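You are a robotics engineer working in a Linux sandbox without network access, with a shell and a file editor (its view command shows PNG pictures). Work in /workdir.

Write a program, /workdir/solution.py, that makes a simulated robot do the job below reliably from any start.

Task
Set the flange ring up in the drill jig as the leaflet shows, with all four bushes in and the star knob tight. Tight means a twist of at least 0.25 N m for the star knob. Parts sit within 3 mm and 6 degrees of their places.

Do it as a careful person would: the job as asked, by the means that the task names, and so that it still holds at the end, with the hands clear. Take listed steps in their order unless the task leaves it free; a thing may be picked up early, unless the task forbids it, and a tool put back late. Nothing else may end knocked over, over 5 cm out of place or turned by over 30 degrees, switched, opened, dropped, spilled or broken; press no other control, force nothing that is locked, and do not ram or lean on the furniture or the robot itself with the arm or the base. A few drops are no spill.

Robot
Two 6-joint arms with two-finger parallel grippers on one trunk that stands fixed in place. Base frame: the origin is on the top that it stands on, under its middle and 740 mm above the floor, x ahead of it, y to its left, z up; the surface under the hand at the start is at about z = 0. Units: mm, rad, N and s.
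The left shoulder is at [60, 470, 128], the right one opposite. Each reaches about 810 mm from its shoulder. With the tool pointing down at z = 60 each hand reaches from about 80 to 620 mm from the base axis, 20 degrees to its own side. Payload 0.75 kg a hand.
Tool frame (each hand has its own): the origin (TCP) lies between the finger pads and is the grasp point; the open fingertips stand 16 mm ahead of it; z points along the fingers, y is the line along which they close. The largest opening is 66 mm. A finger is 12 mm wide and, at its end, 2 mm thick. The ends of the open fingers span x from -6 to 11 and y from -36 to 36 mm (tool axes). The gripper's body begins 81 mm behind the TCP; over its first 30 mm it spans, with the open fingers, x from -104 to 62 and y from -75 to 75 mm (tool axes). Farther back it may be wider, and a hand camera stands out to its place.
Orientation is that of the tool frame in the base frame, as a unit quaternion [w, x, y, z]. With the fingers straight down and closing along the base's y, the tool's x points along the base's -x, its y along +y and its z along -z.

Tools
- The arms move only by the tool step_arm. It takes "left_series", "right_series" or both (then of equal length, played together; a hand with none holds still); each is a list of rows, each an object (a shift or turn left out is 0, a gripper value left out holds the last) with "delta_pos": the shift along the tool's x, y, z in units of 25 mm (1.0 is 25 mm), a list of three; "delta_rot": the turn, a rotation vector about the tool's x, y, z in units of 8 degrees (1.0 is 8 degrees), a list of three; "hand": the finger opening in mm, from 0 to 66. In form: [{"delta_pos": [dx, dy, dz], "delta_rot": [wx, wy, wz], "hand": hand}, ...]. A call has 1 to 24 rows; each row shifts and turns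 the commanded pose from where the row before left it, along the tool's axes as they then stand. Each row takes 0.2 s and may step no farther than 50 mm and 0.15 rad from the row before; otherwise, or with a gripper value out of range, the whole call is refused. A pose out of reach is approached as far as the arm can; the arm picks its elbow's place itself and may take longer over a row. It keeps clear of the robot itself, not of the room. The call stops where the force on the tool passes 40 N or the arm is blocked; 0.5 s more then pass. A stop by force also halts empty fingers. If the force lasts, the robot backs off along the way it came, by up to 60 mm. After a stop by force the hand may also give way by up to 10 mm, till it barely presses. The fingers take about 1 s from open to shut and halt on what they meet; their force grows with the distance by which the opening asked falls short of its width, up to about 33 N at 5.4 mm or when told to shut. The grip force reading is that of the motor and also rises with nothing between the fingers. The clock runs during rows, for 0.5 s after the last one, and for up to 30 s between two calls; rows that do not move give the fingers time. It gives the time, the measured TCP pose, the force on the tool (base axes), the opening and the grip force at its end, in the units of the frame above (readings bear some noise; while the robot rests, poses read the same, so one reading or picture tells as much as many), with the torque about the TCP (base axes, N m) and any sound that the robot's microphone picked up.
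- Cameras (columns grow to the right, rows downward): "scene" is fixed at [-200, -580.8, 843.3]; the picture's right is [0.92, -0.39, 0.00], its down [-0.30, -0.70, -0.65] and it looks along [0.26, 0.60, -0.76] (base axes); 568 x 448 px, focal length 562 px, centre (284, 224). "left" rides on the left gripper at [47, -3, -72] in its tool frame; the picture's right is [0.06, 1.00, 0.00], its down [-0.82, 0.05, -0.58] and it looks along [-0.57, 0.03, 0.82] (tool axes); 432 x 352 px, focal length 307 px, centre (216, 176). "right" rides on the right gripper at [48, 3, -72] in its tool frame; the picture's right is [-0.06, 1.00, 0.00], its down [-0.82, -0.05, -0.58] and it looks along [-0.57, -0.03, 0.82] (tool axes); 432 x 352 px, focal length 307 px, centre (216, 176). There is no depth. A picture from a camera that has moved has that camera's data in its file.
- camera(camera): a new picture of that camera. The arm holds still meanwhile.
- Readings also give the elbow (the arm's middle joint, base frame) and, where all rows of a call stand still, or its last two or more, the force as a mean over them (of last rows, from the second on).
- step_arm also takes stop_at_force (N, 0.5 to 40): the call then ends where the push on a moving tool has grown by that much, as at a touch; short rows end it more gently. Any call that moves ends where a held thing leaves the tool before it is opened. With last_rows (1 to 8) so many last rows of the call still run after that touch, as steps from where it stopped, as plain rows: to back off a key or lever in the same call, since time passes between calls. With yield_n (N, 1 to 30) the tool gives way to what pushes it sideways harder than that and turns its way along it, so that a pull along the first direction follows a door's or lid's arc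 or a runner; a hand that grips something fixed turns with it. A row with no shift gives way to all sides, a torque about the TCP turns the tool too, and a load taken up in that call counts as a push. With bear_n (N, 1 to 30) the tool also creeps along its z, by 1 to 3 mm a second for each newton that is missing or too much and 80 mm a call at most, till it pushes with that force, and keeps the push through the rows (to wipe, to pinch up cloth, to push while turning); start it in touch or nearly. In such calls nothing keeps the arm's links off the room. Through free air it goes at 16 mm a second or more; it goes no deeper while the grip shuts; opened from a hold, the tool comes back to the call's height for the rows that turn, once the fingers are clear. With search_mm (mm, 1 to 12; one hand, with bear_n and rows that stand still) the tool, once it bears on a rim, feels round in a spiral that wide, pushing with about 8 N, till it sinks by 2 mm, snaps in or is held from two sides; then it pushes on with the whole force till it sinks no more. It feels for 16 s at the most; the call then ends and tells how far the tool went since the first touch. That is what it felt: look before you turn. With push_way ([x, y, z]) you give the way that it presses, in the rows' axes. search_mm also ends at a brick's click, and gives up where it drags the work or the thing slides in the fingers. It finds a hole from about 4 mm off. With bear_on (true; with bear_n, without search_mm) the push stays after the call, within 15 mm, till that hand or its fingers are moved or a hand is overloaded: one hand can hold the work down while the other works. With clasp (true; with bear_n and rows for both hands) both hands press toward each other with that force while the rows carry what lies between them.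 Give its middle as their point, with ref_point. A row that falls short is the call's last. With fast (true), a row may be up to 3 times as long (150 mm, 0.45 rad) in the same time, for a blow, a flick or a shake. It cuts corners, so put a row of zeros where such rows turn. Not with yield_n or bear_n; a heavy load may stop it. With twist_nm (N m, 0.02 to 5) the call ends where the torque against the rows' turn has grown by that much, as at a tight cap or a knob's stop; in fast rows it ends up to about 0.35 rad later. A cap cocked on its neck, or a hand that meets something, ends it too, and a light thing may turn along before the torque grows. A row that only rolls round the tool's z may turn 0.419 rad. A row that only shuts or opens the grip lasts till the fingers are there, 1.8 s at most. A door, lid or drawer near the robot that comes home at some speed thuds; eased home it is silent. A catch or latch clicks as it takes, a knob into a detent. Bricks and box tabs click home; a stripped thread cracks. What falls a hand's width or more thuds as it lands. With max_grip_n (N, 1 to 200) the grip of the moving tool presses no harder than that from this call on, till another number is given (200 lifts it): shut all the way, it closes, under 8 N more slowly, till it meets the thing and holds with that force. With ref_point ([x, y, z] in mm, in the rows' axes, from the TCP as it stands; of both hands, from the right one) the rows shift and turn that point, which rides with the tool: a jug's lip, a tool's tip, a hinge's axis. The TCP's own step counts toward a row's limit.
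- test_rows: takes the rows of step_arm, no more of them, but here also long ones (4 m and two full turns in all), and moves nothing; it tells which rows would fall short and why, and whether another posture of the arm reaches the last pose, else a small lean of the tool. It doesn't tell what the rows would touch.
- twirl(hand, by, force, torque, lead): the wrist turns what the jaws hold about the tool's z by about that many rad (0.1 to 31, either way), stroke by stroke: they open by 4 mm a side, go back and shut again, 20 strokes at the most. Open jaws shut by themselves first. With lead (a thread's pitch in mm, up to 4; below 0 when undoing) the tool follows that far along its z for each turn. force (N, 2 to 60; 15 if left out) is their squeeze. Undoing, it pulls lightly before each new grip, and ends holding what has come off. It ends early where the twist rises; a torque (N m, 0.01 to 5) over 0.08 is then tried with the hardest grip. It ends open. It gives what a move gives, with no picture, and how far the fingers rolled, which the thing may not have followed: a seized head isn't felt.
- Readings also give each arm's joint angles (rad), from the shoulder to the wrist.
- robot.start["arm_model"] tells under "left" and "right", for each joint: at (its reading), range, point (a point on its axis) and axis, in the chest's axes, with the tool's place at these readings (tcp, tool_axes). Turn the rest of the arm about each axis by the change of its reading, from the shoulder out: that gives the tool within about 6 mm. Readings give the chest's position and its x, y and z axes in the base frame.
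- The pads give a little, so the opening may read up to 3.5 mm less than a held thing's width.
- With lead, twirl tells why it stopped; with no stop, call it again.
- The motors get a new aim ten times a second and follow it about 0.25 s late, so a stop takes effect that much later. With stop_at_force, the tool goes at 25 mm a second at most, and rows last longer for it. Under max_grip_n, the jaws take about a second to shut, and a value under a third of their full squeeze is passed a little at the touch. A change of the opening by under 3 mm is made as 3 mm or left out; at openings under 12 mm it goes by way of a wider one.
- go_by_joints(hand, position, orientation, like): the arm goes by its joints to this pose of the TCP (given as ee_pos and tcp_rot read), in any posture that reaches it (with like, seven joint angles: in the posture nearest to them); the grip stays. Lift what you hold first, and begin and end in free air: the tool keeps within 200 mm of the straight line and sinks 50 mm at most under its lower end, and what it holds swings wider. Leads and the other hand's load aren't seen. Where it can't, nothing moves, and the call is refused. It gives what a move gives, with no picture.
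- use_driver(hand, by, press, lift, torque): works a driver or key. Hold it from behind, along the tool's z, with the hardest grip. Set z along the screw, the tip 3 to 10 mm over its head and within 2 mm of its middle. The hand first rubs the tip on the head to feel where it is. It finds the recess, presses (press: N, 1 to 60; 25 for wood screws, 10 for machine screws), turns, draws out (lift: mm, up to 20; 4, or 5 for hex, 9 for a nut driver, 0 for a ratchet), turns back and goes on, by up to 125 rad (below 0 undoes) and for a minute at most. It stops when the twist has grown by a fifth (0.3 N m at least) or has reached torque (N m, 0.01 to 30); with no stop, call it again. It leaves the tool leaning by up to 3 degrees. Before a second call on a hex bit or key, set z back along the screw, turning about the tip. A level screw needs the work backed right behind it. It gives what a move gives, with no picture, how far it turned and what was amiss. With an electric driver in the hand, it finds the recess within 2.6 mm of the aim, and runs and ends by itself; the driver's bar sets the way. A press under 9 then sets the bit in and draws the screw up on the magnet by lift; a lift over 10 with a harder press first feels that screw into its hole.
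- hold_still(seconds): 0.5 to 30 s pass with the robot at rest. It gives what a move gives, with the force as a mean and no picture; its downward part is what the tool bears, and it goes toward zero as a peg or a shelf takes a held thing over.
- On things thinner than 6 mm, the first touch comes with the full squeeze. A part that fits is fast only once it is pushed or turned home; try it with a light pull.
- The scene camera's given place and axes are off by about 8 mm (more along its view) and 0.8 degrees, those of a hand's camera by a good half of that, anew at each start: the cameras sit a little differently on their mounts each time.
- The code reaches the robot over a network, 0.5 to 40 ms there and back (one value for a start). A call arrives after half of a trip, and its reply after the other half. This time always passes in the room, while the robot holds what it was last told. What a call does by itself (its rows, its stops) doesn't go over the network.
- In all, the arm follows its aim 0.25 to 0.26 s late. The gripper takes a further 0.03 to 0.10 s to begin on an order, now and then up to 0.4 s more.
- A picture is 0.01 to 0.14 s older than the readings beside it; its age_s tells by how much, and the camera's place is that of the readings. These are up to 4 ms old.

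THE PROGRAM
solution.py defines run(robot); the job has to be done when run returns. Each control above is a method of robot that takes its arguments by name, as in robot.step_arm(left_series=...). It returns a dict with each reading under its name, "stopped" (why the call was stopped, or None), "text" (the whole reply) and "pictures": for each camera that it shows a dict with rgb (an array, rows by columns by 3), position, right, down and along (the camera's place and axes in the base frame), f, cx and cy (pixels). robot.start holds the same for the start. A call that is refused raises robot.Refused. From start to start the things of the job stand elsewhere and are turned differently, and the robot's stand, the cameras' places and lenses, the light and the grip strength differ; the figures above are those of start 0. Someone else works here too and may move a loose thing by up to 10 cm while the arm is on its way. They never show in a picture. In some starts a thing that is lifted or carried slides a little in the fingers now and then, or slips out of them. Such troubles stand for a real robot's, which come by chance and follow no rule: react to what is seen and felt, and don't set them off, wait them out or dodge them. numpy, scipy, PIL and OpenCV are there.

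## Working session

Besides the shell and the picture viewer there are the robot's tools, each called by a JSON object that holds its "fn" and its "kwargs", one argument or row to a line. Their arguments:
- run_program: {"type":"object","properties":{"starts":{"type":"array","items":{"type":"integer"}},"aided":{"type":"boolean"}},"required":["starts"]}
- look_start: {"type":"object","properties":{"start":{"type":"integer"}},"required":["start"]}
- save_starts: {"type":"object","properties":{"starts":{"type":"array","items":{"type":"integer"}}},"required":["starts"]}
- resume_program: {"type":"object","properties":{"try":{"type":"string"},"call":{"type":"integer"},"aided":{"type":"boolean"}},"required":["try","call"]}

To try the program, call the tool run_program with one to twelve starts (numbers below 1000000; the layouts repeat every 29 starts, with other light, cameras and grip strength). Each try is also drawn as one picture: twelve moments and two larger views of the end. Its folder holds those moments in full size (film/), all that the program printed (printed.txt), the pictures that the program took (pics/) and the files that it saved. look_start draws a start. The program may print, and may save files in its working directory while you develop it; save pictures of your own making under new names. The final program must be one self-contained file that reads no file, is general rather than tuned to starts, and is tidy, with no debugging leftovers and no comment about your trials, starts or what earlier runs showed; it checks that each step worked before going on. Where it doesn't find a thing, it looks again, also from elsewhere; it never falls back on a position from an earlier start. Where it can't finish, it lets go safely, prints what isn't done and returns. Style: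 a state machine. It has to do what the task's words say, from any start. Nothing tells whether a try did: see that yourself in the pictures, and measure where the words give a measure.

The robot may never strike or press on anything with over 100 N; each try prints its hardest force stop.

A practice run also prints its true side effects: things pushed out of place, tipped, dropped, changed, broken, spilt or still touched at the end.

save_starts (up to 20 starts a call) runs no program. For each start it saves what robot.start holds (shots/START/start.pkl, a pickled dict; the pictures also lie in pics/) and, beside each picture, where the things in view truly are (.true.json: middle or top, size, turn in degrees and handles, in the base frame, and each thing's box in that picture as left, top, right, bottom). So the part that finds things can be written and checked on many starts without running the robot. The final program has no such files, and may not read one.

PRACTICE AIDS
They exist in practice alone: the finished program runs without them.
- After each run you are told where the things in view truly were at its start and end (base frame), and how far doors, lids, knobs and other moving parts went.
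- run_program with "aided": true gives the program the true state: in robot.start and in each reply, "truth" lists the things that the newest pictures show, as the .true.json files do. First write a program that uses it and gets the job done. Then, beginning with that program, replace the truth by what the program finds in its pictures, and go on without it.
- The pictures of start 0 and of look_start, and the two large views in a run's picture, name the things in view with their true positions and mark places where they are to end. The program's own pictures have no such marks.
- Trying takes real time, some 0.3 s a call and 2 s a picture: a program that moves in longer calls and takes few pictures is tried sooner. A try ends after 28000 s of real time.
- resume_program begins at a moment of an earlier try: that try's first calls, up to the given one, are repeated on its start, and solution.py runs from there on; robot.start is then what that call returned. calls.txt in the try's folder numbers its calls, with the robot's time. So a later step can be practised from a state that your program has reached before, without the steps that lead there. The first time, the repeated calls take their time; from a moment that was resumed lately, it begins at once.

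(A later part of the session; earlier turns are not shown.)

```bash
cd /workdir && cat src/5_job*
```

```text
# ---------------------------------------------------------------- the job

@dataclass
class Grasp:
    """How a part is held."""
    width: float              # between the shut fingers
    pinch: float              # height in the part at which the fingers press
    depth: float              # how far the fingertips go past that
    weight: float = 0.0
    offset: float = 0.0       # of the fingertips from the part's axis
    let_go: float = 0.0       # height over the seat at which the fingers run out of room
    spins: tuple = (0,)       # turns of the hand about its own axis, in degrees
    aside: float = 0.0        # shift of the fingers along their width
    play: float = 4.0         # by how much the shut fingers may fall short of the width

    @property
    def opening(self):
        return self.width + 12

    @property
    def loosened(self):
        return self.width + (6 if self.offset else 8)

    def pose(self, turn, lean, spin=0.0):
        """The grip frame in the part's frame; a hand that leans reaches less deep."""
        return (level_pose(z=self.pinch, yaw=turn) @ make_pose((0, self.offset, 0), rot_y(lean))
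                @ POINTING_DOWN @ level_pose(z=self.depth - 2.9 * abs(np.sin(2 * lean)), yaw=spin)
                @ level_pose(self.aside))


@dataclass
class Step:
    """One part and where it goes."""
    part: Body
    grasp: Grasp
    carrier: Body             # None for the bench
    seat: np.ndarray          # in the carrier's frame
    entry: float = 0.0        # height over the seat at which the part meets its guide
    done: bool = False

    @property
    def goal(self):
        return self.carrier.pose @ self.seat if self.carrier else self.seat

    @property
    def let_go(self):
        return self.grasp.let_go if self.carrier else 0.0

    @property
    def keyed(self):
        return self.carrier is not None and self.part.shape.period > np.pi

    @property
    def seated(self):
        miss = inverse(self.goal) @ self.part.pose
        return (np.hypot(*miss[:2, 3]) < 3 and miss[2, 3] < 1.5 and tilt_of(miss) * self.part.shape.radius < 2.5
                and (not self.keyed or abs(yaw_of(miss)) < 5 * DEG))


LOOKOUTS = [(170, 170, 200, -95), (330, 250, 220, -175), (-30, 250, 220, 0), (250, 330, 230, -120),
            (60, 120, 220, 40), (300, 150, 220, 160), (170, 60, 220, -90), (260, 300, 230, 80)]
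JIG_VIEWS = [(40, 70, 150, -125), (-30, 80, 140, -50)]
PARKING = (270, 400, 200, -20)
TURNS = np.arange(0, 360, 10) * DEG
LEANS = np.arange(-170, 181, 10) * DEG
THREAD_PITCH, THREAD_LENGTH = 1.5, 8.0
KNOB_TORQUE = 0.48            # as read in N m, with the wrist's own friction
PEDESTAL_SWEEP = 128          # how far from a shoulder a part has to be to rise freely
MOST_TRIES, MOST_STROKES = 16, 30


class Job:
    """The state machine: each state is a method that returns the next one.

    at first:         survey > choose
    for each part:    plan > approach > pick > carry > align > insert > release > verify > choose
    at last:          tighten, stroke by stroke > inspect > withdraw > report
    after a mishap:   recover or search, and on from there
    with no way on:   give_up > put_down > open_hand > withdraw > report
    """

    def __init__(self, robot):
        self.robot = robot
        self.jig, plate = Body("jig base", jig_shape()), Body("bush plate", plate_shape())
        boss, ring = Body("centring boss", boss_shape()), Body("flange ring", flange_shape())
        collar, knob = Body("thrust collar", collar_shape()), Body("star knob", knob_shape())
        buttons = [Body(f"rest button {number}", button_shape()) for number in (1, 2, 3)]
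        bushes = [Body(f"drill bush {number}", bush_shape()) for number in (1, 2, 3, 4)]
        self.stands = {Body("bush stand", stand_shape(4)): bushes, Body("button stand", stand_shape(3)): buttons}
        self.loose = [self.jig, plate, ring, knob, collar, *self.stands, boss]
        self.steps = [
            *(Step(button, Grasp(16, 6, 3.5), self.jig, level_pose(x, y, JIG_TOP), 10)
              for button, (x, y) in zip(buttons, BUTTON_HOLES)),
            Step(boss, Grasp(24, 39, 8, weight=2), self.jig, level_pose(z=JIG_TOP), 78),
            Step(ring, Grasp(22, 11, 4, weight=6, offset=40, let_go=8, spins=(0, 180)), self.jig, level_pose(z=28), 14),
            Step(plate, Grasp(35, 20, 5, weight=3), self.jig, level_pose(z=44), 22),
            *(Step(bush, Grasp(18, 7, 4), plate, level_pose(x, y, PLATE_TOP), 11)
              for bush, (x, y) in zip(bushes, BUSH_HOLES)),
            Step(collar, Grasp(36, 6.5, 3.5), self.jig, level_pose(z=72), 22),
            Step(knob, Grasp(46.5, 19, 6), self.jig, level_pose(z=84 + THREAD_LENGTH), 2),
        ]
        rigs = [HandRig(side, robot.start) for side in ("left", "right")]
        self.belief = Belief(rigs, [*self.loose, *buttons, *bushes])
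        for stand, pegs in self.stands.items():
            for peg, x in zip(pegs, stand_slots(len(pegs))):
                self.belief.place(peg, stand, level_pose(x, 0, STAND_TOP), spread(0.6, 0.1, 0.3, 0))
        self.arms = [Arm(robot, rig, self.belief) for rig in rigs]
        self.arm = None
        self.step = self.steps[0]
        self.tries = Counter()
        self.hold = None              # the planned grip frame, in the part's frame
        self.turn = 0.0               # of the part about its axis, from the seat's own heading
        self.lost, self.last_seen = None, {}
        self.strokes, self.tight = 0, False

    def run(self):
        endings = dict(itertools.pairwise([self.give_up, self.put_down, self.open_hand, self.withdraw, self.report]))
        state = self.survey
        while state:
            try:
                state = state()
            except (Stopped, self.robot.Refused, np.linalg.LinAlgError):
                state = endings.get(state) or self.retry(self.recover)

    # ------------------------------------------------------------ helpers

    @property
    def part(self):
        return self.step.part

    @property
    def holding(self):
        return self.part.parent is self.arm.rig and 3 < self.arm.gap < self.step.grasp.width + 3

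    def retry(self, state):
        self.tries[self.part] += 1
        return state if self.tries[self.part] <= MOST_TRIES else self.give_up

    def lose(self, body):
        """Forget where a body is and go to seek it."""
        if body.known:
            self.last_seen[body] = body.pose[:3, 3]
        self.lost = body
        body.parent = body.local = None
        return self.retry(self.search)

    def mirrored(self, x, y, z, yaw_deg):
        """A pose given for the left hand, for the hand in use."""
        sign = np.sign(self.arm.rig.shoulder[1])
        return hand_pose(x, sign * y, z, sign * yaw_deg * DEG)

    def use(self, arm):
        if self.arm not in (None, arm):
            self.arm.travel(self.mirrored(*PARKING), TRAVEL_HEIGHT + 10)
        self.arm = arm

    def look(self):
        """Take a picture and correct the arm's errors by what it shows of the jig, which may have been moved."""
        view = self.arm.look()
        if self.jig.known:
            if not self.belief.track(view, self.jig, spread(3, 0, 0, 2)):
                match = self.belief.match(view, self.jig)
                if match.share > 0.2 and match.support < 0.4 and not self.belief.detect(view, self.jig):
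                    self.belief.track(view, self.jig, spread(35, 0, 0, 8))
            for step in self.steps:
                if step.done:
                    self.belief.track(view, step.part)
        return view

    def arm_near(self, point):
        return self.arms[int(point[1] < 0)]

    def views_of(self, point, height, count):
        """Pictures of a place from so many sides, taken by an arm that reaches it well."""
        x, y, z = point
        if abs(y) > 80:
            self.use(self.arm_near(point))
        spots = [(level, yaw) for level in (height, height + 35) for yaw in TURNS]
        poses = [hand_pose(x, y, level, yaw) @ level_pose(0.45 * (level - z)) for level, yaw in spots]
        levels, yaws = np.transpose(spots)
        costs = [self.arm.awkwardness(pose, OPEN, self.obstacles()) for pose in poses] + (levels - height) / 8
        limit = min(costs.min() + 20, UNFIT / 2)
        while count and costs.min() < limit:
            best = costs.argmin()
            costs[best] = UNFIT
            if self.arm.can_reach([poses[best]], OPEN):
                costs[abs(wrap(yaws - yaws[best])) < 65 * DEG] = UNFIT
                count -= 1
                self.arm.travel(poses[best], TRAVEL_HEIGHT, OPEN)
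                yield self.look()

    def search_views(self):
        """Pictures round the lost body's last place, from the lookouts, and of places that hint at it."""
        body, hints = self.lost, {}
        if body in self.last_seen:
            yield from self.views_of(self.last_seen[body] * (1, 1, 0), 170, 4)
        for arm, lookout in itertools.product(sorted(self.arms, key=lambda arm: arm is not self.arm), LOOKOUTS):
            self.use(arm)
            arm.travel(self.mirrored(*lookout), TRAVEL_HEIGHT, OPEN)
            view = self.look()
            yield view
            for pose in candidates(view, body.shape, 1) if body in self.loose else ():
                if self.belief.room_for(body, pose) > 0:
                    hints[tuple(pose[:2, 3] // 70)] = pose[:3, 3]
        for place in hints.values():
            yield from self.views_of(place, 200, 3)

    def confirm(self, body, pose):
        """Look at a supposed place of a body from close by and from several sides; tell whether it is there."""
        body.local = None
        views = list(self.views_of(pose[:3, 3], pose[2, 3] + 60 + body.shape.radius, 3))
        return bool(views) and self.belief.settle(views, body, pose)

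    def look_at_held(self):
        """Follow the part as it shifts in the fingers. The smaller it is, the less its outline tells of a tilt."""
        part = self.part
        slack = slack_for(part, 2.5, 2.5, part.shape.radius / 9, 5)
        self.belief.loosen(part, slack / 12)
        self.belief.track(self.look(), part, slack, slack_for(part, 2.5, 2.5, 15, 5))

    def suppose_seated(self, turn):
        step = self.step
        deviations = slack_for(self.part, 0.5, 0.4, 0.4, 0.5 if step.keyed else 15) * (1 if step.carrier else 3)
        self.belief.place(self.part, step.carrier, step.seat @ level_pose(yaw=turn), deviations)

    def obstacles(self, but=None):
        return [(body.shape, body.pose) for body in self.belief.others(but)]

    def grip_for(self, height):
        """The hand's pose with the held part at this height over its seat."""
        return raised(self.step.goal, height) @ level_pose(yaw=self.turn) @ inverse(self.part.local)

    def seat_costs(self, step, arm, holds):
        """Awkwardness of each hold at the seat. A finger inside the ring may brush the stud."""
        goal, obstacles = raised(step.goal, step.let_go), self.obstacles(but=self.part)
        return np.array([arm.awkwardness(goal @ level_pose(*hold[:2, 3] * step.let_go / 27) @ hold,
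                                         step.grasp.loosened, obstacles) for hold in holds])

    def ways_to_hold(self):
        """Arms and holds that suit both the part's place and its seat, the handiest first."""
        step, grasp, pose, obstacles = self.step, self.step.grasp, self.part.pose, self.obstacles()
        turns = TURNS + np.arctan2(pose[2, 1], pose[2, 0])
        leans = [lean for lean in LEANS if all(abs(abs(lean) - tilt_of(end)) < 1 for end in (pose, step.goal))]
        ways = []
        for arm, lean, spin in itertools.product(self.arms, leans, grasp.spins):
            holds = [grasp.pose(turn, lean, spin * DEG) for turn in turns]
            costs = np.array([arm.awkwardness(pose @ hold, grasp.opening, obstacles) for hold in holds])
            if costs.min() < UNFIT:
                at_seat = self.seat_costs(step, arm, holds)
                costs = costs + (at_seat if step.keyed else at_seat.min()) + (arm is not self.arm)
                ways += [way for way in zip(costs, [arm] * len(holds), holds) if way[0] < UNFIT]
        return [way[1:] for way in sorted(ways, key=lambda way: way[0])]

    def choose_turn(self):
        """Settle how the part is to be turned on its seat; tell whether there is a way."""
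        step = self.step
        turns = np.zeros(1) if step.keyed else TURNS - yaw_of(self.hold)
        holds = [level_pose(yaw=turn) @ self.hold for turn in turns]
        costs = self.seat_costs(step, self.arm, holds)
        for index in np.argsort(costs)[:6]:
            if costs[index] < UNFIT and self.arm.can_reach([step.goal @ holds[index]], step.grasp.loosened):
                self.turn = turns[index]
                return True
        return False

    def free_places(self):
        """Places on the bench, within reach of the arm that would carry the part, where there is room for it."""
        part = self.part
        arm = self.arm if self.holding else self.arm_near(part.pose[:3, 3])
        places = np.mgrid[20:301:40, -320:321:40, 5:6].reshape(3, -1).T
        places = places[np.linalg.norm((places - arm.rig.shoulder)[:, :2], axis=1) < LONGEST_REACH - 35]
        rooms = np.min([distance_to(self.belief.others(part), places), -beyond_strip(places),
                        [room_clearance(place[None]) for place in places]], axis=0)
        return places[rooms >= min(1.5 * part.shape.radius + 15, rooms.max()), :2]

    def steps_to_free_spot(self, grasp, tilt):
        """Steps that lay the part, so tilted, where an arm can take it well and go on to its seat."""
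        part, obstacles, places = self.part, self.obstacles(but=self.part), self.free_places()
        final = next(step for step in self.steps if step.part is part)
        holds = [final.grasp.pose(turn, max(tilt - 50 * DEG, 0)) for turn in TURNS]
        at_seat = [min(self.seat_costs(final, arm, holds).min(), UNFIT / 2) for arm in self.arms]

        def cost(spot):
            unmoved = np.linalg.norm((spot - part.pose)[:2, 3]) < 10
            return UNFIT * unmoved + min(arm.awkwardness(spot @ holds[0], OPEN, obstacles) + more
                                         for arm, more in zip(self.arms, at_seat))

        lying = make_pose((0, 0, part.shape.depth(tilt)), rot_y(-tilt))
        spots = [min((level_pose(x, y, 0, yaw) @ lying for x, y in places), key=cost) for yaw in TURNS[::3]]
        return [Step(part, grasp, None, spot) for spot in sorted(spots, key=cost)[:6]]

    def ways_on(self):
        """The open step; then detours that turn the part; at last ones that only get it out of a corner."""
        step, shape, tilt = self.step, self.part.shape, tilt_of(self.part.pose)
        yield step
        yield from self.steps_to_free_spot(step.grasp, np.pi / 2 if tilt > 1 else 0)
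        length = shape.height + shape.depth(0)
        size = min(np.hypot(length, 2 * shape.radius), OPEN - 12)
< truncated lines 299-300 >
...length / 2, 6, step.grasp.weight,
                           spins=range(0, 180, 30), aside=aside, play=size - 5)
            yield from self.steps_to_free_spot(anyhow, tilt)[::2]

    def way_in(self):
        """The hand's poses on its way to the part: aside for a free view, just clear of the part, and round it."""
        grasp, grip = self.step.grasp, self.part.pose @ self.hold
        clear = self.part.shape.height - grasp.pinch + grasp.depth + 8
        return [raised(grip @ level_pose(aside, 0, -back), (8 + aside) * np.hypot(*grip[:2, 2]))
                for back, aside in ((clear + 40, 20), (clear, 0))] + [grip]

    def way_out(self):
        """The hand's poses that lift the part; one that would catch on a pedestal is first drawn away from it."""
        start, part = self.arm.grip, self.part
        offsets = transform(part.pose, part.shape.edges[:, :3]) - self.arm_near(part.pose[:3, 3]).rig.shoulder
        nearest = min(offsets[:, :2], key=np.linalg.norm)
        shift = nearest * (PEDESTAL_SWEEP / np.linalg.norm(nearest) - 1)
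        if shift @ nearest < 0:
            return straight(start, raised(start, 40), 10)
        aside = level_pose(*shift, 5) @ start
        return straight(start, aside, 6) + straight(aside, raised(aside, 35), 10)

    def knob_stroke(self):
        """The hand's pose on the knob from which it can turn farthest, and by how much."""
        arm, obstacles = self.arm, self.obstacles(but=self.part)
        x, y, z = self.part.pose[:3, 3]
        rolls = np.arange(140, -141, -10) * DEG
        grips = [level_pose(x, y, z) @ self.step.grasp.pose(arm.outward(x, y) + roll, 0) @ level_pose(FINGERTIPS[0, 3])
                 for roll in rolls]
        runs = itertools.groupby(grips, key=lambda grip: arm.awkwardness(grip, OPEN, obstacles) < UNFIT
                                 and room_clearance(transform(grip, hand_points(OPEN))) > 12)
        longest = max((list(run) for free, run in runs if free), key=len, default=grips[10:19])
        return longest[0], (len(longest) - 1) * 10 * DEG

    # ------------------------------------------------------------ states

    def survey(self):
        """Find the things, and let each arm learn its errors from views of the jig."""
        for arm in self.arms:
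            fingers = Body("fingers", fingers_shape(arm.gap))
            fingers.parent, fingers.local = arm.rig, np.eye(4)
            self.belief.track(View(self.robot.start["pictures"][arm.side], arm.rig, arm.gap), fingers)
        inner, outer = sorted(self.arms, key=lambda arm: abs(arm.grip[1, 3]))
        self.use(outer)
        for arm in (inner, outer):
            self.use(arm)
            calibrated = False
            for lookout in LOOKOUTS[:3]:
                arm.travel(self.mirrored(*lookout), TRAVEL_HEIGHT)
                view = self.look()
                for body in self.loose:
                    if body is not self.jig or not body.known:
                        self.belief.detect(view, body)
                if self.jig.known and not calibrated:
                    calibrated = True
                    for offset in JIG_VIEWS:
                        arm.travel(level_pose(*self.jig.pose[:2, 3]) @ self.mirrored(*offset), TRAVEL_HEIGHT)
                        self.look()
        return self.choose

    def choose(self):
        """Take up the first step of the leaflet that is still open."""
        self.step = next((step for step in self.steps if not step.done), self.steps[-1])
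        for body in (self.jig, self.part.parent, self.part):
            if body is not None and not body.known:
                return self.lose(body)
        if not self.step.done:
            return self.plan
        return self.inspect if self.tight else self.tighten

    def search(self):
        """Seek the lost body, first round where it was last, then all over the bench."""
        body, leads, doubted = self.lost, [], []

        def near(pose, other):
            return np.linalg.norm((pose - other)[:2, 3]) < 15

        def promise(lead):
            return lead[0] + sum(merit - 0.25 for merit, pose in leads if near(pose, lead[1]))

        for count, view in enumerate(self.search_views()):
            if body in self.loose and self.belief.detect(view, body):
                if body is not self.part or self.confirm(body, body.pose):
                    return self.choose
            elif body is self.part:
                matches = itertools.islice(self.belief.sightings(view, body), int(100 / body.shape.radius) + 1)
                leads += [(match.merit, view.camera @ match.pose) for match in matches]
                leads = [(merit, pose) for merit, pose in leads
                         if merit > 0.27 and not any(near(pose, other) for other in doubted)]
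                best = max(leads, key=promise, default=None)
                if best and promise(best) > max(0.95 - 0.1 * count, 0.5):
                    if self.confirm(body, best[1]):
                        return self.choose
                    doubted.append(best[1])
        return self.give_up

    def plan(self):
        """Choose arm and hold. If none suits both ends, the part is first laid down elsewhere."""
        if self.step.seated:
            self.suppose_seated(yaw_of(inverse(self.step.goal) @ self.part.pose))
            self.step.done = True
            return self.choose
        for self.step in self.ways_on():
            opening = self.step.grasp.opening
            for arm, self.hold in self.ways_to_hold()[:30]:
                if arm.awkwardness(self.way_in()[0], OPEN, self.obstacles()) < UNFIT:
                    self.use(arm)
                    if arm.can_reach(self.way_in(), opening) and self.choose_turn():
                        return self.approach if self.step.carrier else self.retry(self.approach)
        return self.lose(self.part)

    def approach(self):
        """Bring the open fingers over the part, looking at it twice on the way."""
        arm, part = self.arm, self.part
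        base = part.parent if part.parent in self.stands else part
        slack = slack_for(base, 12, 0, 0, 8) if tilt_of(base.pose) < 0.1 else slack_for(base, 2, 2, 2, 2)
        arm.travel(self.way_in()[0], TRAVEL_HEIGHT, OPEN)
        self.belief.loosen(base, slack / 5)
        for last in (False, True):
            view = self.look()
            if not self.belief.track(view, base, slack):
                return self.lose(base)
            if base is not part and not self.belief.track(view, part):
                return self.lose(part if self.tries[part] else base)
            if not last:
                arm.slide_to(self.way_in()[1], opening=self.step.grasp.opening)
        return self.pick

    def pick(self):
        """Shut the fingers on the part and lift it, if their gap tells that they have it."""
        arm, part, grasp = self.arm, self.part, self.step.grasp
        grip = part.pose @ self.hold
        if arm.push > 1.5 * FIRM_PUSH:
            return self.retry(self.recover)
        if abs((inverse(grip) @ arm.grip)[1, 3]) > 4:
            return self.retry(self.plan)
        gripped = arm.lower(grip, 8) < 3.5
        if gripped:
            arm.trim(grip, 1.0)
            arm.set_fingers(0)
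            gripped = -grasp.play < arm.gap - grasp.width < 2.5
        if not gripped:
            arm.shunned.append(grip)
            arm.set_fingers(grasp.opening)
            return self.lose(part) if self.tries[part] > 1 else self.retry(self.choose)
        deviations = slack_for(part, 1, 0.7, part.shape.radius / 25, 2)
        self.belief.place(part, arm.rig, inverse(arm.grip) @ part.pose, deviations)
        arm.load = grasp.weight * (FINGERTIPS @ part.local)[:, 3]
        arm.follow(self.way_out())
        return self.carry

    def carry(self):
        """Take the part over its seat, clear of the stud."""
        arm, step = self.arm, self.step
        self.look_at_held()
        if not self.holding:
            return self.retry(self.recover)
        self.choose_turn()
        over_stud = STUD_TOP - step.goal[2, 3]
        height = step.entry + 20 if step.seat[:2, 3].any() else over_stud + 18
        upright = POINTING_DOWN @ self.part.local
        hanging = self.part.shape.depth(tilt_of(upright)) - upright[2, 3]
        arm.travel(self.grip_for(height), max(self.grip_for(over_stud)[2, 3], STUD_TOP + hanging) + 25, step=30)
        return self.align

    def align(self):
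        """Steer the part, as it is seen in the fingers, to just over its guide."""
        for above in (12, 4):
            self.look_at_held()
            self.arm.slide_to(self.grip_for(self.step.entry + above), 8)
        self.look_at_held()
        self.arm.trim(self.grip_for(self.step.entry + 4), 0.6)
        return self.insert if self.holding else self.retry(self.recover)

    def insert(self):
        """Lower the part into its guide and on to its seat; back out if it doesn't go."""
        arm, step = self.arm, self.step
        fingers_low = transform(self.grip_for(0), hand_points(step.grasp.width))[:, 2].min()
        end = max(step.let_go - 1, (step.goal[2, 3] if step.carrier else -3) - fingers_low)
        for number, height in enumerate([*np.arange(step.entry - 7, end + 2, -max(step.entry / 3, 8)), end]):
            grip = make_pose(self.grip_for(height)[:3, 3], arm.grip[:3, :3])
            if arm.lower(grip, 8 if number else 3) > 3 and step.carrier and arm.coax(grip) > 5:
                arm.shunned.append(grip)
                arm.slide_to(raised(arm.grip, step.entry + 12 - height), 8)
                return self.retry(self.carry if self.tries[self.part] % 2 else self.align)
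        return self.release

    def release(self):
        """Open the fingers a little and draw them up."""
        arm = self.arm
        self.last_seen[self.part] = arm.grip[:3, 3]
        arm.unload()
        arm.set_fingers(self.step.grasp.loosened)
        arm.slide_to(raised(arm.grip, 45), 12)
        return self.verify

    def verify(self):
        """See that the part sits on its seat, from other sides too if one picture leaves a doubt."""
        part, matches = self.part, []
        self.suppose_seated(self.turn)
        views = itertools.chain([self.look()], self.views_of(self.step.goal[:3, 3], TRAVEL_HEIGHT, 2))
        for view, enough in zip(views, (0.55, 0.48, 0.43)):
            match = self.belief.match(view, part)
            matches.append(match)
            if match.convincing and sum(each.share * (each.quality - enough) for each in matches) > 0:
                self.belief.absorb(part, match)
                self.step.done = True
                return self.choose
        part.local = None
        return self.lose(part)

    def tighten(self):
        """Turn the knob by one stroke: briskly while it runs free, by feel once it bears."""
        self.use(self.arm_near(self.jig.pose[:3, 3]))
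        arm, knob = self.arm, self.part
        self.strokes += 1
        if self.strokes > MOST_STROKES:
            return self.give_up
        grip, sweep = self.knob_stroke()
        if np.linalg.norm((arm.grip - grip)[:3, 3]) > 9 or not arm.aim_is_sure:
            arm.travel(raised(grip, 25), TRAVEL_HEIGHT, OPEN)
            self.look()
            grip, sweep = self.knob_stroke()
        arm.travel(grip, 0)
        self.look()
        arm.trim(self.knob_stroke()[0], 1.0)
        arm.set_fingers(self.step.grasp.width - 9)
        if abs(arm.gap - self.step.grasp.width) > 4:
            arm.set_fingers(OPEN)
            self.step.done = False
            return self.lose(knob)
        arm.play([arm.pressing_aim((0, 0, -3))])
        first, turned = arm.rig.joints[5], 0.0
        while turned < sweep - 0.1 and not self.tight:
            arm.roll(0.1)
            self.tight = arm.twist >= KNOB_TORQUE
            if arm.twist < 0.17:
                with suppress(Stopped):
                    arm.roll(sweep - turned - 0.1, twist_nm=0.15)
            turned = max(arm.rig.joints[5] - first, turned + 0.05)
        arm.unload()
        arm.set_fingers(self.step.grasp.opening)
        knob.local = knob.local @ level_pose(z=-THREAD_PITCH * turned / (2 * np.pi), yaw=-turned)
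        self.belief.loosen(knob, spread(0.1, 0.3, 0.1, 6))
        return self.choose

    def inspect(self):
        """See from two sides that the knob is down on the collar and no bush has left its hole."""
        self.belief.loosen(self.part, spread(0, 1, 0, 0))
        votes = Counter()
        for view in self.views_of(self.step.goal[:3, 3], TRAVEL_HEIGHT + 30, 3):
            for step in self.steps:
                match = self.belief.match(view, step.part)
                votes[step.part] += 2 if match.convincing else -int(match.share > 0.7)
        for step in self.steps:
            if votes[step.part] < -1:
                self.step, step.done = step, False
                return self.lose(step.part)
        self.tight = self.part.local[2, 3] < self.step.seat[2, 3] - THREAD_LENGTH + 3
        return self.withdraw if self.tight else self.retry(self.tighten)

    def recover(self):
        """Go on after a move that was stopped, or after the part has left the fingers."""
        arm = self.arm
        if self.holding:
            arm.shunned.append(arm.grip)
            return self.carry
        if self.part.parent is not arm.rig:
            arm.shunned.append(arm.grip)
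            arm.set_fingers(np.clip(arm.gap, self.step.grasp.loosened, OPEN))
            return self.choose
        self.last_seen[self.part] = arm.grip[:3, 3]
        self.part.parent = self.part.local = None
        arm.unload()
        arm.set_fingers(self.step.grasp.loosened)
        arm.travel(raised(arm.grip, max(TRAVEL_HEIGHT - arm.grip[2, 3], 0)), TRAVEL_HEIGHT)
        return self.verify

    def give_up(self):
        """Bring what is still held over a free spot."""
        if not self.holding:
            return self.open_hand
        for self.step in self.steps_to_free_spot(self.step.grasp, tilt_of(self.step.seat)):
            if self.choose_turn():
                self.arm.travel(self.grip_for(10), TRAVEL_HEIGHT + 20, step=30)
                break
        return self.put_down

    def put_down(self):
        """Lower the held part till it rests on something."""
        start = self.arm.grip
        for depth in range(6, 200, 6):
            if self.arm.lower(raised(start, -depth), 4) > 3:
                break
        self.arm.unload()
        return self.open_hand

    def open_hand(self):
        self.arm.set_fingers(self.step.grasp.opening)
        return self.withdraw

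    def withdraw(self):
        self.use(None)
        return self.report

    def report(self):
        missing = [step.part.name + " in its place" for step in self.steps if not step.done]
        missing += [] if self.tight else ["star knob tight"]
        print("Not done: " + ", ".join(missing) if missing else "The flange ring is set up and the star knob is tight.")


def run(robot):
    Job(robot).run()
```

```bash
cd /workdir && cat src/2_vision.py
```

```text
# ---------------------------------------------------------------- pictures

WORK_X, WORK_Y = (-130, 450), (-520, 520)      # the part of the bench that the hands can serve
FREE_STRIP = (-70, 345)                        # beyond these x the leaflet's stand may rise from the bench


def beyond_strip(points):
    """How far points reach into the room where the leaflet may lean."""
    return np.maximum(FREE_STRIP[0] - points[..., 0], points[..., 0] - FREE_STRIP[1]) - 0.45 * points[..., 2]


def soft_step(value, middle, width):
    return np.clip((value - middle) / width + 0.5, 0, 1)


def bench_grid(step, z):
    return np.moveaxis(np.mgrid[WORK_X[0]:WORK_X[1]:step, WORK_Y[0]:WORK_Y[1]:step, z:z + 1][..., 0], 0, -1)


class View:
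    """One picture, with what is needed to read edges and colours from it."""

    def __init__(self, picture, rig, gap):
        self.rgb = np.asarray(picture["rgb"], np.float32)
        self.focal = picture["f"]
        self.centre = np.array([picture["cx"], picture["cy"]]) - 0.5
        self.rig, self.gap = rig, gap
        self.camera = rig.camera(rig.errors)
        self.usable = np.zeros(self.rgb.shape[:2], np.uint8)
        self.usable[3:-3, 3:-3] = 1

    def project(self, points):
        """Pixels of points given in the camera's frame."""
        return points[..., :2] / np.maximum(points[..., 2:], 5) * self.focal + self.centre

    def index(self, pixels):
        rows, columns = self.usable.shape
        return (np.clip(np.rint(pixels[..., 1]), 0, rows - 1).astype(int),
                np.clip(np.rint(pixels[..., 0]), 0, columns - 1).astype(int))

    def shows(self, points):
        return self.usable[self.index(self.project(points))] > 0

    def mask_fingers(self, grip_in_camera):
        for side in (-1, 1):
            corners = finger_corners(self.gap, side)
            corners = np.r_[corners, corners[[-1, 0]] + (0, 80 * side, 0)]
            pixels = self.project(transform(grip_in_camera, corners))
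            pixels[0] += 2 * (pixels[0] - pixels[1])
            pixels[-1, 1] = pixels[0, 1]
            outline = [np.rint(pixels).astype(np.int32)]
            cv2.fillPoly(self.usable, outline, 0)
            cv2.polylines(self.usable, outline, True, 0, 7)

    @cached_property
    def tint(self):
        """Log of red to green, of blue to green and of brightness, less those of the bench."""
        logs = np.log(cv2.GaussianBlur(self.rgb, (0, 0), 0.7) + 8)
        tint = np.dstack([logs[..., 0] - logs[..., 1], logs[..., 2] - logs[..., 1], logs.mean(2)])
        lit = tint[(tint[..., 2] > 3.7) & (tint[..., 1] < 0.25) & (self.usable > 0)]
        if len(lit) > 500:
            greenest = np.median(lit[lit[:, 0] < np.percentile(lit[:, 0], 6) + 0.12], axis=0)
            if self.rig.bench_tint is None or greenest[0] < self.rig.bench_tint[0] + 0.08:
                self.rig.bench_tint = greenest
        return tint if self.rig.bench_tint is None else tint - self.rig.bench_tint

    def likeness(self, material, index):
        """How well the pixels' colours suit a material, from 0 to 1."""
        if material == "finger":
            return soft_step(self.rgb[index].mean(-1), 55, -40)
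        red, blue, light = np.moveaxis(self.tint[index], -1, 0)
        if material == "bench":
            return soft_step(red, 0.14, -0.08) * soft_step(abs(blue), 0.17, -0.08)
        if material == "red":
            return soft_step(red + blue, 0.65, 0.3)
        if material == "brass":
            return soft_step(blue, -0.22, -0.16) * soft_step(red + blue, 0.6, -0.3)
        if material == "dark":
            return soft_step(light, -0.2, -0.5)
        grey = soft_step(red, 0.15, 0.08) * soft_step(red, 0.6, -0.15) * soft_step(blue, -0.27, 0.1)
        if material == "wood":
            return grey * soft_step(light, 0, 0.3) * np.maximum(soft_step(blue, -0.03, -0.06),
                                                                soft_step(light, 0.5, 0.2))
        if material == "black":
            return grey * soft_step(light, -0.1, -0.4)
        if material == "iron":
            return grey * soft_step(blue, 0.02, 0.05) * soft_step(light, -0.7, 0.3)
        return grey * soft_step(blue, -0.06, 0.06) * soft_step(light, -0.45, 0.3)

    def colour_scores(self, shape, poses, unseen=0.4):
        """For each pose in the camera's frame, how well each colour patch is met."""
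        scores = []
        for material, points in shape.patches:
            seen = np.einsum("kij,nj->kni", poses[:, :3, :3], points) + poses[:, None, :3, 3]
            index = self.index(self.project(seen))
            scores.append(np.where(self.usable[index], self.likeness(material, index), unseen).mean(1))
        return np.array(scores).T

    def blobs(self, material, radius):
        """Rays toward patches of a material and about this radius that stand out all round, the clearest first."""
        def blurred(picture, width):
            return cv2.GaussianBlur(picture.astype(np.float32), (0, 0), width)

        grid = bench_grid(radius / 5, 12)
        index = self.index(self.project(transform(inverse(self.camera), grid)))
        tint = self.tint[index] * (2, 2, 1)
        looks = np.dstack([tint, 2 * np.linalg.norm(tint - blurred(tint, 1.5), axis=2)])
        inside, outside = blurred(looks, 2.2), blurred(looks, 1.2)
        contrasts = np.sort([np.linalg.norm(inside - np.roll(outside, shift, (0, 1)), axis=2)
                             for shift in np.rint(ring_points(11, 0, 12)[:, :2]).astype(int)], axis=0)
        scores = blurred((self.likeness(material, index) + 0.03) * self.usable[index], 2.5)
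        scores *= contrasts[1:5].mean(0) / (0.25 + contrasts[8:].mean(0))
        scores[blurred(self.usable[index], 1.5) < 0.9] = 0
        scores[(beyond_strip(grid) > -10) & (blurred(self.likeness("bench", index), 9) < 0.35)] = 0
        while scores.max() > 0.05:
            cell = cv2.minMaxLoc(scores)[3]
            cv2.circle(scores, cell, 9, 0, -1)
            yield grid[cell[::-1]] - self.camera[:3, 3]

    @cached_property
    def edge_maps(self):
        """For eight directions, whether an edge with that normal lies close to a pixel."""
        smooth = cv2.GaussianBlur(self.rgb, (0, 0), 1.0)
        across, down = cv2.Sobel(smooth, -1, 1, 0) / 8, cv2.Sobel(smooth, -1, 0, 1) / 8
        cosine, sine = (across ** 2 - down ** 2).sum(2), 2 * (across * down).sum(2)
        power = np.hypot(cosine, sine) + 1e-6
        strength = soft_step(np.sqrt(power) / (1.5 + 0.02 * smooth.mean(2)), 1.3, 1.6)
        maps = []
        for angle in np.arange(8) * np.pi / 4:
            aligned = soft_step((cosine * np.cos(angle) + sine * np.sin(angle)) / power, 0.7, 0.4)
            near = cv2.GaussianBlur(cv2.dilate(strength * aligned, np.ones((3, 3))), (0, 0), 1.0)
            maps.append(np.where(self.usable, near, 0.3))
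        return np.array(maps, np.float32)

    def trace(self, pixels, normals, reach):
        """Edges along each normal: their offsets in pixels and strengths from 0 to 1."""
        offsets = np.arange(-reach - 2, reach + 2.25, 0.5)
        profile = 0
        for shift in (-1, 0, 1):
            beside = pixels + shift * normals[:, ::-1] * (1, -1)
            grid = (beside[:, None] + offsets[:, None] * normals[:, None]).astype(np.float32)
            profile = profile + cv2.remap(self.rgb, grid, None, cv2.INTER_CUBIC,
                                          borderMode=cv2.BORDER_REPLICATE) / 3
        slope = 2 * np.linalg.norm(gaussian_filter1d(profile, 1.2, axis=1, order=1), axis=2)
        before, middle, after = slope[:, 3:-5], slope[:, 4:-4], slope[:, 5:-3]
        bend = np.minimum(before - 2 * middle + after, -1e-6)
        places = offsets[4:-4] + 0.5 * np.clip(0.5 * (before - after) / bend, -1, 1)
        contrast = np.maximum(middle / (1.5 + 0.02 * profile[:, 4:-4].mean(2)) - 0.5, 0)
        is_peak = (middle >= before) & (middle > after)
        standing_out = middle / (cv2.dilate(middle, np.ones((1, 13))) + 1e-6)
        return places, is_peak * contrast / (contrast + 1) * soft_step(standing_out, 0.3, 0.4)


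def stated_camera_pose(picture):
    axes = np.c_[picture["right"], picture["down"], picture["along"]]
    return make_pose(picture["position"], Rotation.from_matrix(axes).as_matrix())


class Match:
    """Fit of a shape's edges to a picture, from a guessed pose in the camera's frame."""

    EDGE_NOISE = 0.7      # pixels, for each 4 pixels of edge

    def __init__(self, view, shape, guess, covariance, blockers, reaches=(7, 4, 2)):
        self.view, self.shape, self.guess, self.blockers = view, shape, guess, blockers
        self.root = np.linalg.cholesky(covariance + np.diag(spread(0.02, 0.02, 0.01, 0.01) ** 2))
        self.shift = np.zeros(6)      # twist from the guess, in standard deviations
        self.information, self.pull = np.zeros((6, 6)), np.zeros(6)
        self.weights = np.zeros(0)    # of the edge points in sight
        self.share = 0.0              # of the sure edges that are in sight
        self.support = 0.0            # of those that are met
        self.quality = 0.0            # how well the edges are met
        self.all_round = 0.0          # the same for the direction of edges that is met worst
        if self.sample():
            self.search_picture()
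        for reach in reaches:
            if not self.sample():
                self.support = self.quality = self.all_round = 0.0
                break
            self.refine(reach)
        self.colours = view.colour_scores(shape, self.pose[None], unseen=0.6)[0]

    @property
    def pose(self):
        return self.guess @ from_twist(self.root @ self.shift)

    @property
    def convincing(self):
        """Steel mirrors the hand or, tipped over, the bench; so a good outline needs no colour."""
        tipped = tilt_of(self.view.camera @ self.pose) > 0.5
        return (self.support > 0.55 and self.share > 0.15 and self.colours[0] > 1.1 - self.support
                or self.support > 0.6 and self.share > 0.5 and self.quality > (0.3 if tipped else 0.5))

    @cached_property
    def merit(self):
        """How well edges and colour agree, for a fit whose place was not known before."""
        index = self.view.index(self.view.project(transform(self.pose, self.shape.core)))
        colour = self.view.likeness(self.shape.material, index).mean()
        return self.all_round * min(self.share + 0.3, 1) * min(colour + 0.4, 1)

    def sample(self):
        """Pick the edge points in sight; note how they move with the pose."""
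        pose, view = self.pose, self.view
        eye = inverse(pose)[:3, 3]
        edges = self.shape.edges_from(eye)
        edges = edges[~self.shape.hides(edges[:, :3], eye, -0.4)]
        sure_count = edges[:, 6].sum()
        edges = edges[view.shows(transform(pose, edges[:, :3]))]
        for shape, other in self.blockers:
            back = inverse(other)
            edges = edges[~shape.hides(transform(back @ pose, edges[:, :3]), back[:3, 3], 0.8)]
        self.share = edges[:, 6].sum() / max(sure_count, 1)
        if edges[:, 6].sum() < 10:
            return False
        points = transform(pose, edges[:, :3])
        self.pixels = view.project(points)
        steps = view.project(transform(pose, edges[:, :3] + edges[:, 3:6])) - self.pixels
        lengths = np.linalg.norm(steps, axis=1) + 1e-9
        self.normals = steps[:, ::-1] * (1, -1) / lengths[:, None]
        self.weights, self.sure = np.minimum(lengths / 4, 1), edges[:, 6]
        moves = [np.broadcast_to(axis, points.shape) for axis in np.eye(3)]
        moves += [np.cross(axis, edges[:, :3]) for axis in np.eye(3)]
        moves = np.einsum("ij,knj->nik", pose[:3, :3], np.array(moves))
        depth = points[:, 2, None, None]
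        self.flow = view.focal / depth * (moves[:, :2] - points[:, :2, None] / depth * moves[:, 2:])
        self.slopes = np.einsum("ni,nik->nk", self.normals, self.flow)
        return True

    def trial_shifts(self, step, reach, most):
        """Grid of pose changes, `step` pixels apart, along the directions that show most."""
        scaled = self.slopes @ self.root * np.sqrt(2 * self.weights / self.weights.sum())[:, None]
        _, gains, directions = np.linalg.svd(scaled, full_matrices=False)
        spans = np.minimum(3 * gains, reach)
        while np.prod(2 * (spans // step) + 1) > most:
            step *= 1.1
        axes = [np.arange(-(span // step), span // step + 1) * step / max(gain, 1e-6)
                for span, gain in zip(spans, gains)]
        return np.stack(np.meshgrid(*axes), -1).reshape(-1, 6) @ directions, step

    def search_picture(self):
        """Where the guess may be many pixels off, try out poses from coarse to fine."""
        reach = 150
        while reach > 4:
            shifts, step = self.trial_shifts(3, reach, 9000)
            if len(shifts) < 20:
                return
            some = slice(None, None, len(self.pixels) // 110 + 1)
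            twists = (shifts @ self.root.T).astype(np.float32)
            pixels = self.pixels[some] + np.einsum("nik,hk->hni", self.flow[some], twists, optimize=True)
            facing = np.rint(np.arctan2(*self.normals[some].T[::-1]) * 8 / np.pi).astype(int) % 8
            weights = self.weights[some] * (0.5 + self.sure[some])
            scores = self.view.edge_maps[(facing, *self.view.index(pixels))] @ weights / weights.sum()
            scores -= 0.008 * ((self.shift + shifts) ** 2).sum(1)
            best = np.argsort(-scores)[:150]
            pose = self.pose
            poses = np.array([pose @ from_twist(twist) for twist in twists[best]])
            colours = self.view.colour_scores(self.shape, poses).mean(1)
            self.shift = self.shift + shifts[best[np.argmax(scores[best] + 0.5 * colours)]]
            reach = 1.5 * step if step > 3.5 and self.sample() else 0

    def refine(self, reach):
        places, strengths = self.view.trace(self.pixels, self.normals, reach)
        slopes, rows = self.slopes @ self.root, np.arange(len(places))
        change = np.zeros(6)
        if reach > 2:
            grid = np.arange(-reach, reach + 0.1, 0.25)
            rewards = (strengths[..., None] * np.exp(-(places[..., None] - grid) ** 2 / (0.3 * reach))).max(1)
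            shifts, _ = self.trial_shifts(reach / 6, reach * 0.6, 3000)
            cells = np.clip(np.rint((shifts @ slopes.T + reach) * 4), 0, len(grid) - 1).astype(int)
            scores = rewards[rows, cells] @ self.weights / self.weights.sum()
            change = shifts[np.argmax(scores - 0.004 * ((self.shift + shifts) ** 2).sum(1))]
        for width in (1.5, 1.0, 0.7, 0.6):
            misses = places - (slopes @ change)[:, None]
            fitness = strengths / (1 + (misses / (1.5 * width)) ** 2) ** 2
            nearest = fitness.argmax(1)
            weights = self.weights * fitness[rows, nearest] / self.EDGE_NOISE ** 2
            found = places[rows, nearest]
            change = np.linalg.solve(slopes.T * weights @ slopes + np.eye(6),
                                     slopes.T @ (weights * found) - self.shift)
        self.shift = self.shift + change
        misses = found - slopes @ change
        self.information = self.slopes.T * weights @ self.slopes
        self.pull = self.slopes.T @ (weights * misses)
        met = (abs(misses) < 1.2) & (strengths[rows, nearest] > 0.25)
        self.support = np.average(met, weights=self.weights * self.sure)
        self.quality = np.average(fitness[rows, nearest], weights=self.weights * (0.5 + self.sure))
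        directions = self.normals.T * self.weights * fitness[rows, nearest] @ self.normals
        self.all_round = 2 * np.linalg.eigvalsh(directions)[0] / self.weights.sum()


def candidates(view, shape, count=3):
    """Level poses on the bench at which the picture has the shape's colours."""
    step = np.clip(shape.radius / 7, 3, 8)
    grid = bench_grid(step, 0).reshape(-1, 3)
    to_camera = inverse(view.camera)
    material, points = shape.patches[0]
    probes = ring_points(np.hypot(*points[:, :2].T).min(), points[0, 2], 6)
    index = view.index(view.project(transform(to_camera, grid[:, None] + probes)))
    grid = grid[(view.likeness(material, index) * view.usable[index]).mean(1) > 0.3]
    if not len(grid):
        return []
    yaws = np.arange(0, shape.period, 9 * DEG) if shape.period > 2 else [0.0]
    scores = []
    for yaw in yaws:
        poses = np.tile(to_camera @ level_pose(yaw=yaw), (len(grid), 1, 1))
        poses[:, :3, 3] = transform(to_camera, grid)
        colours = view.colour_scores(shape, poses)
        scores.append(colours.prod(1) ** (1 / colours.shape[1]))
    scores, found = np.array(scores), []
    while len(found) < count and scores.max() > 0.5:
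        turn, place = np.unravel_index(scores.argmax(), scores.shape)
        found.append(level_pose(*grid[place], yaws[turn]))
        scores[:, np.linalg.norm(grid - grid[place], axis=1) < 20] = 0
    return found
```

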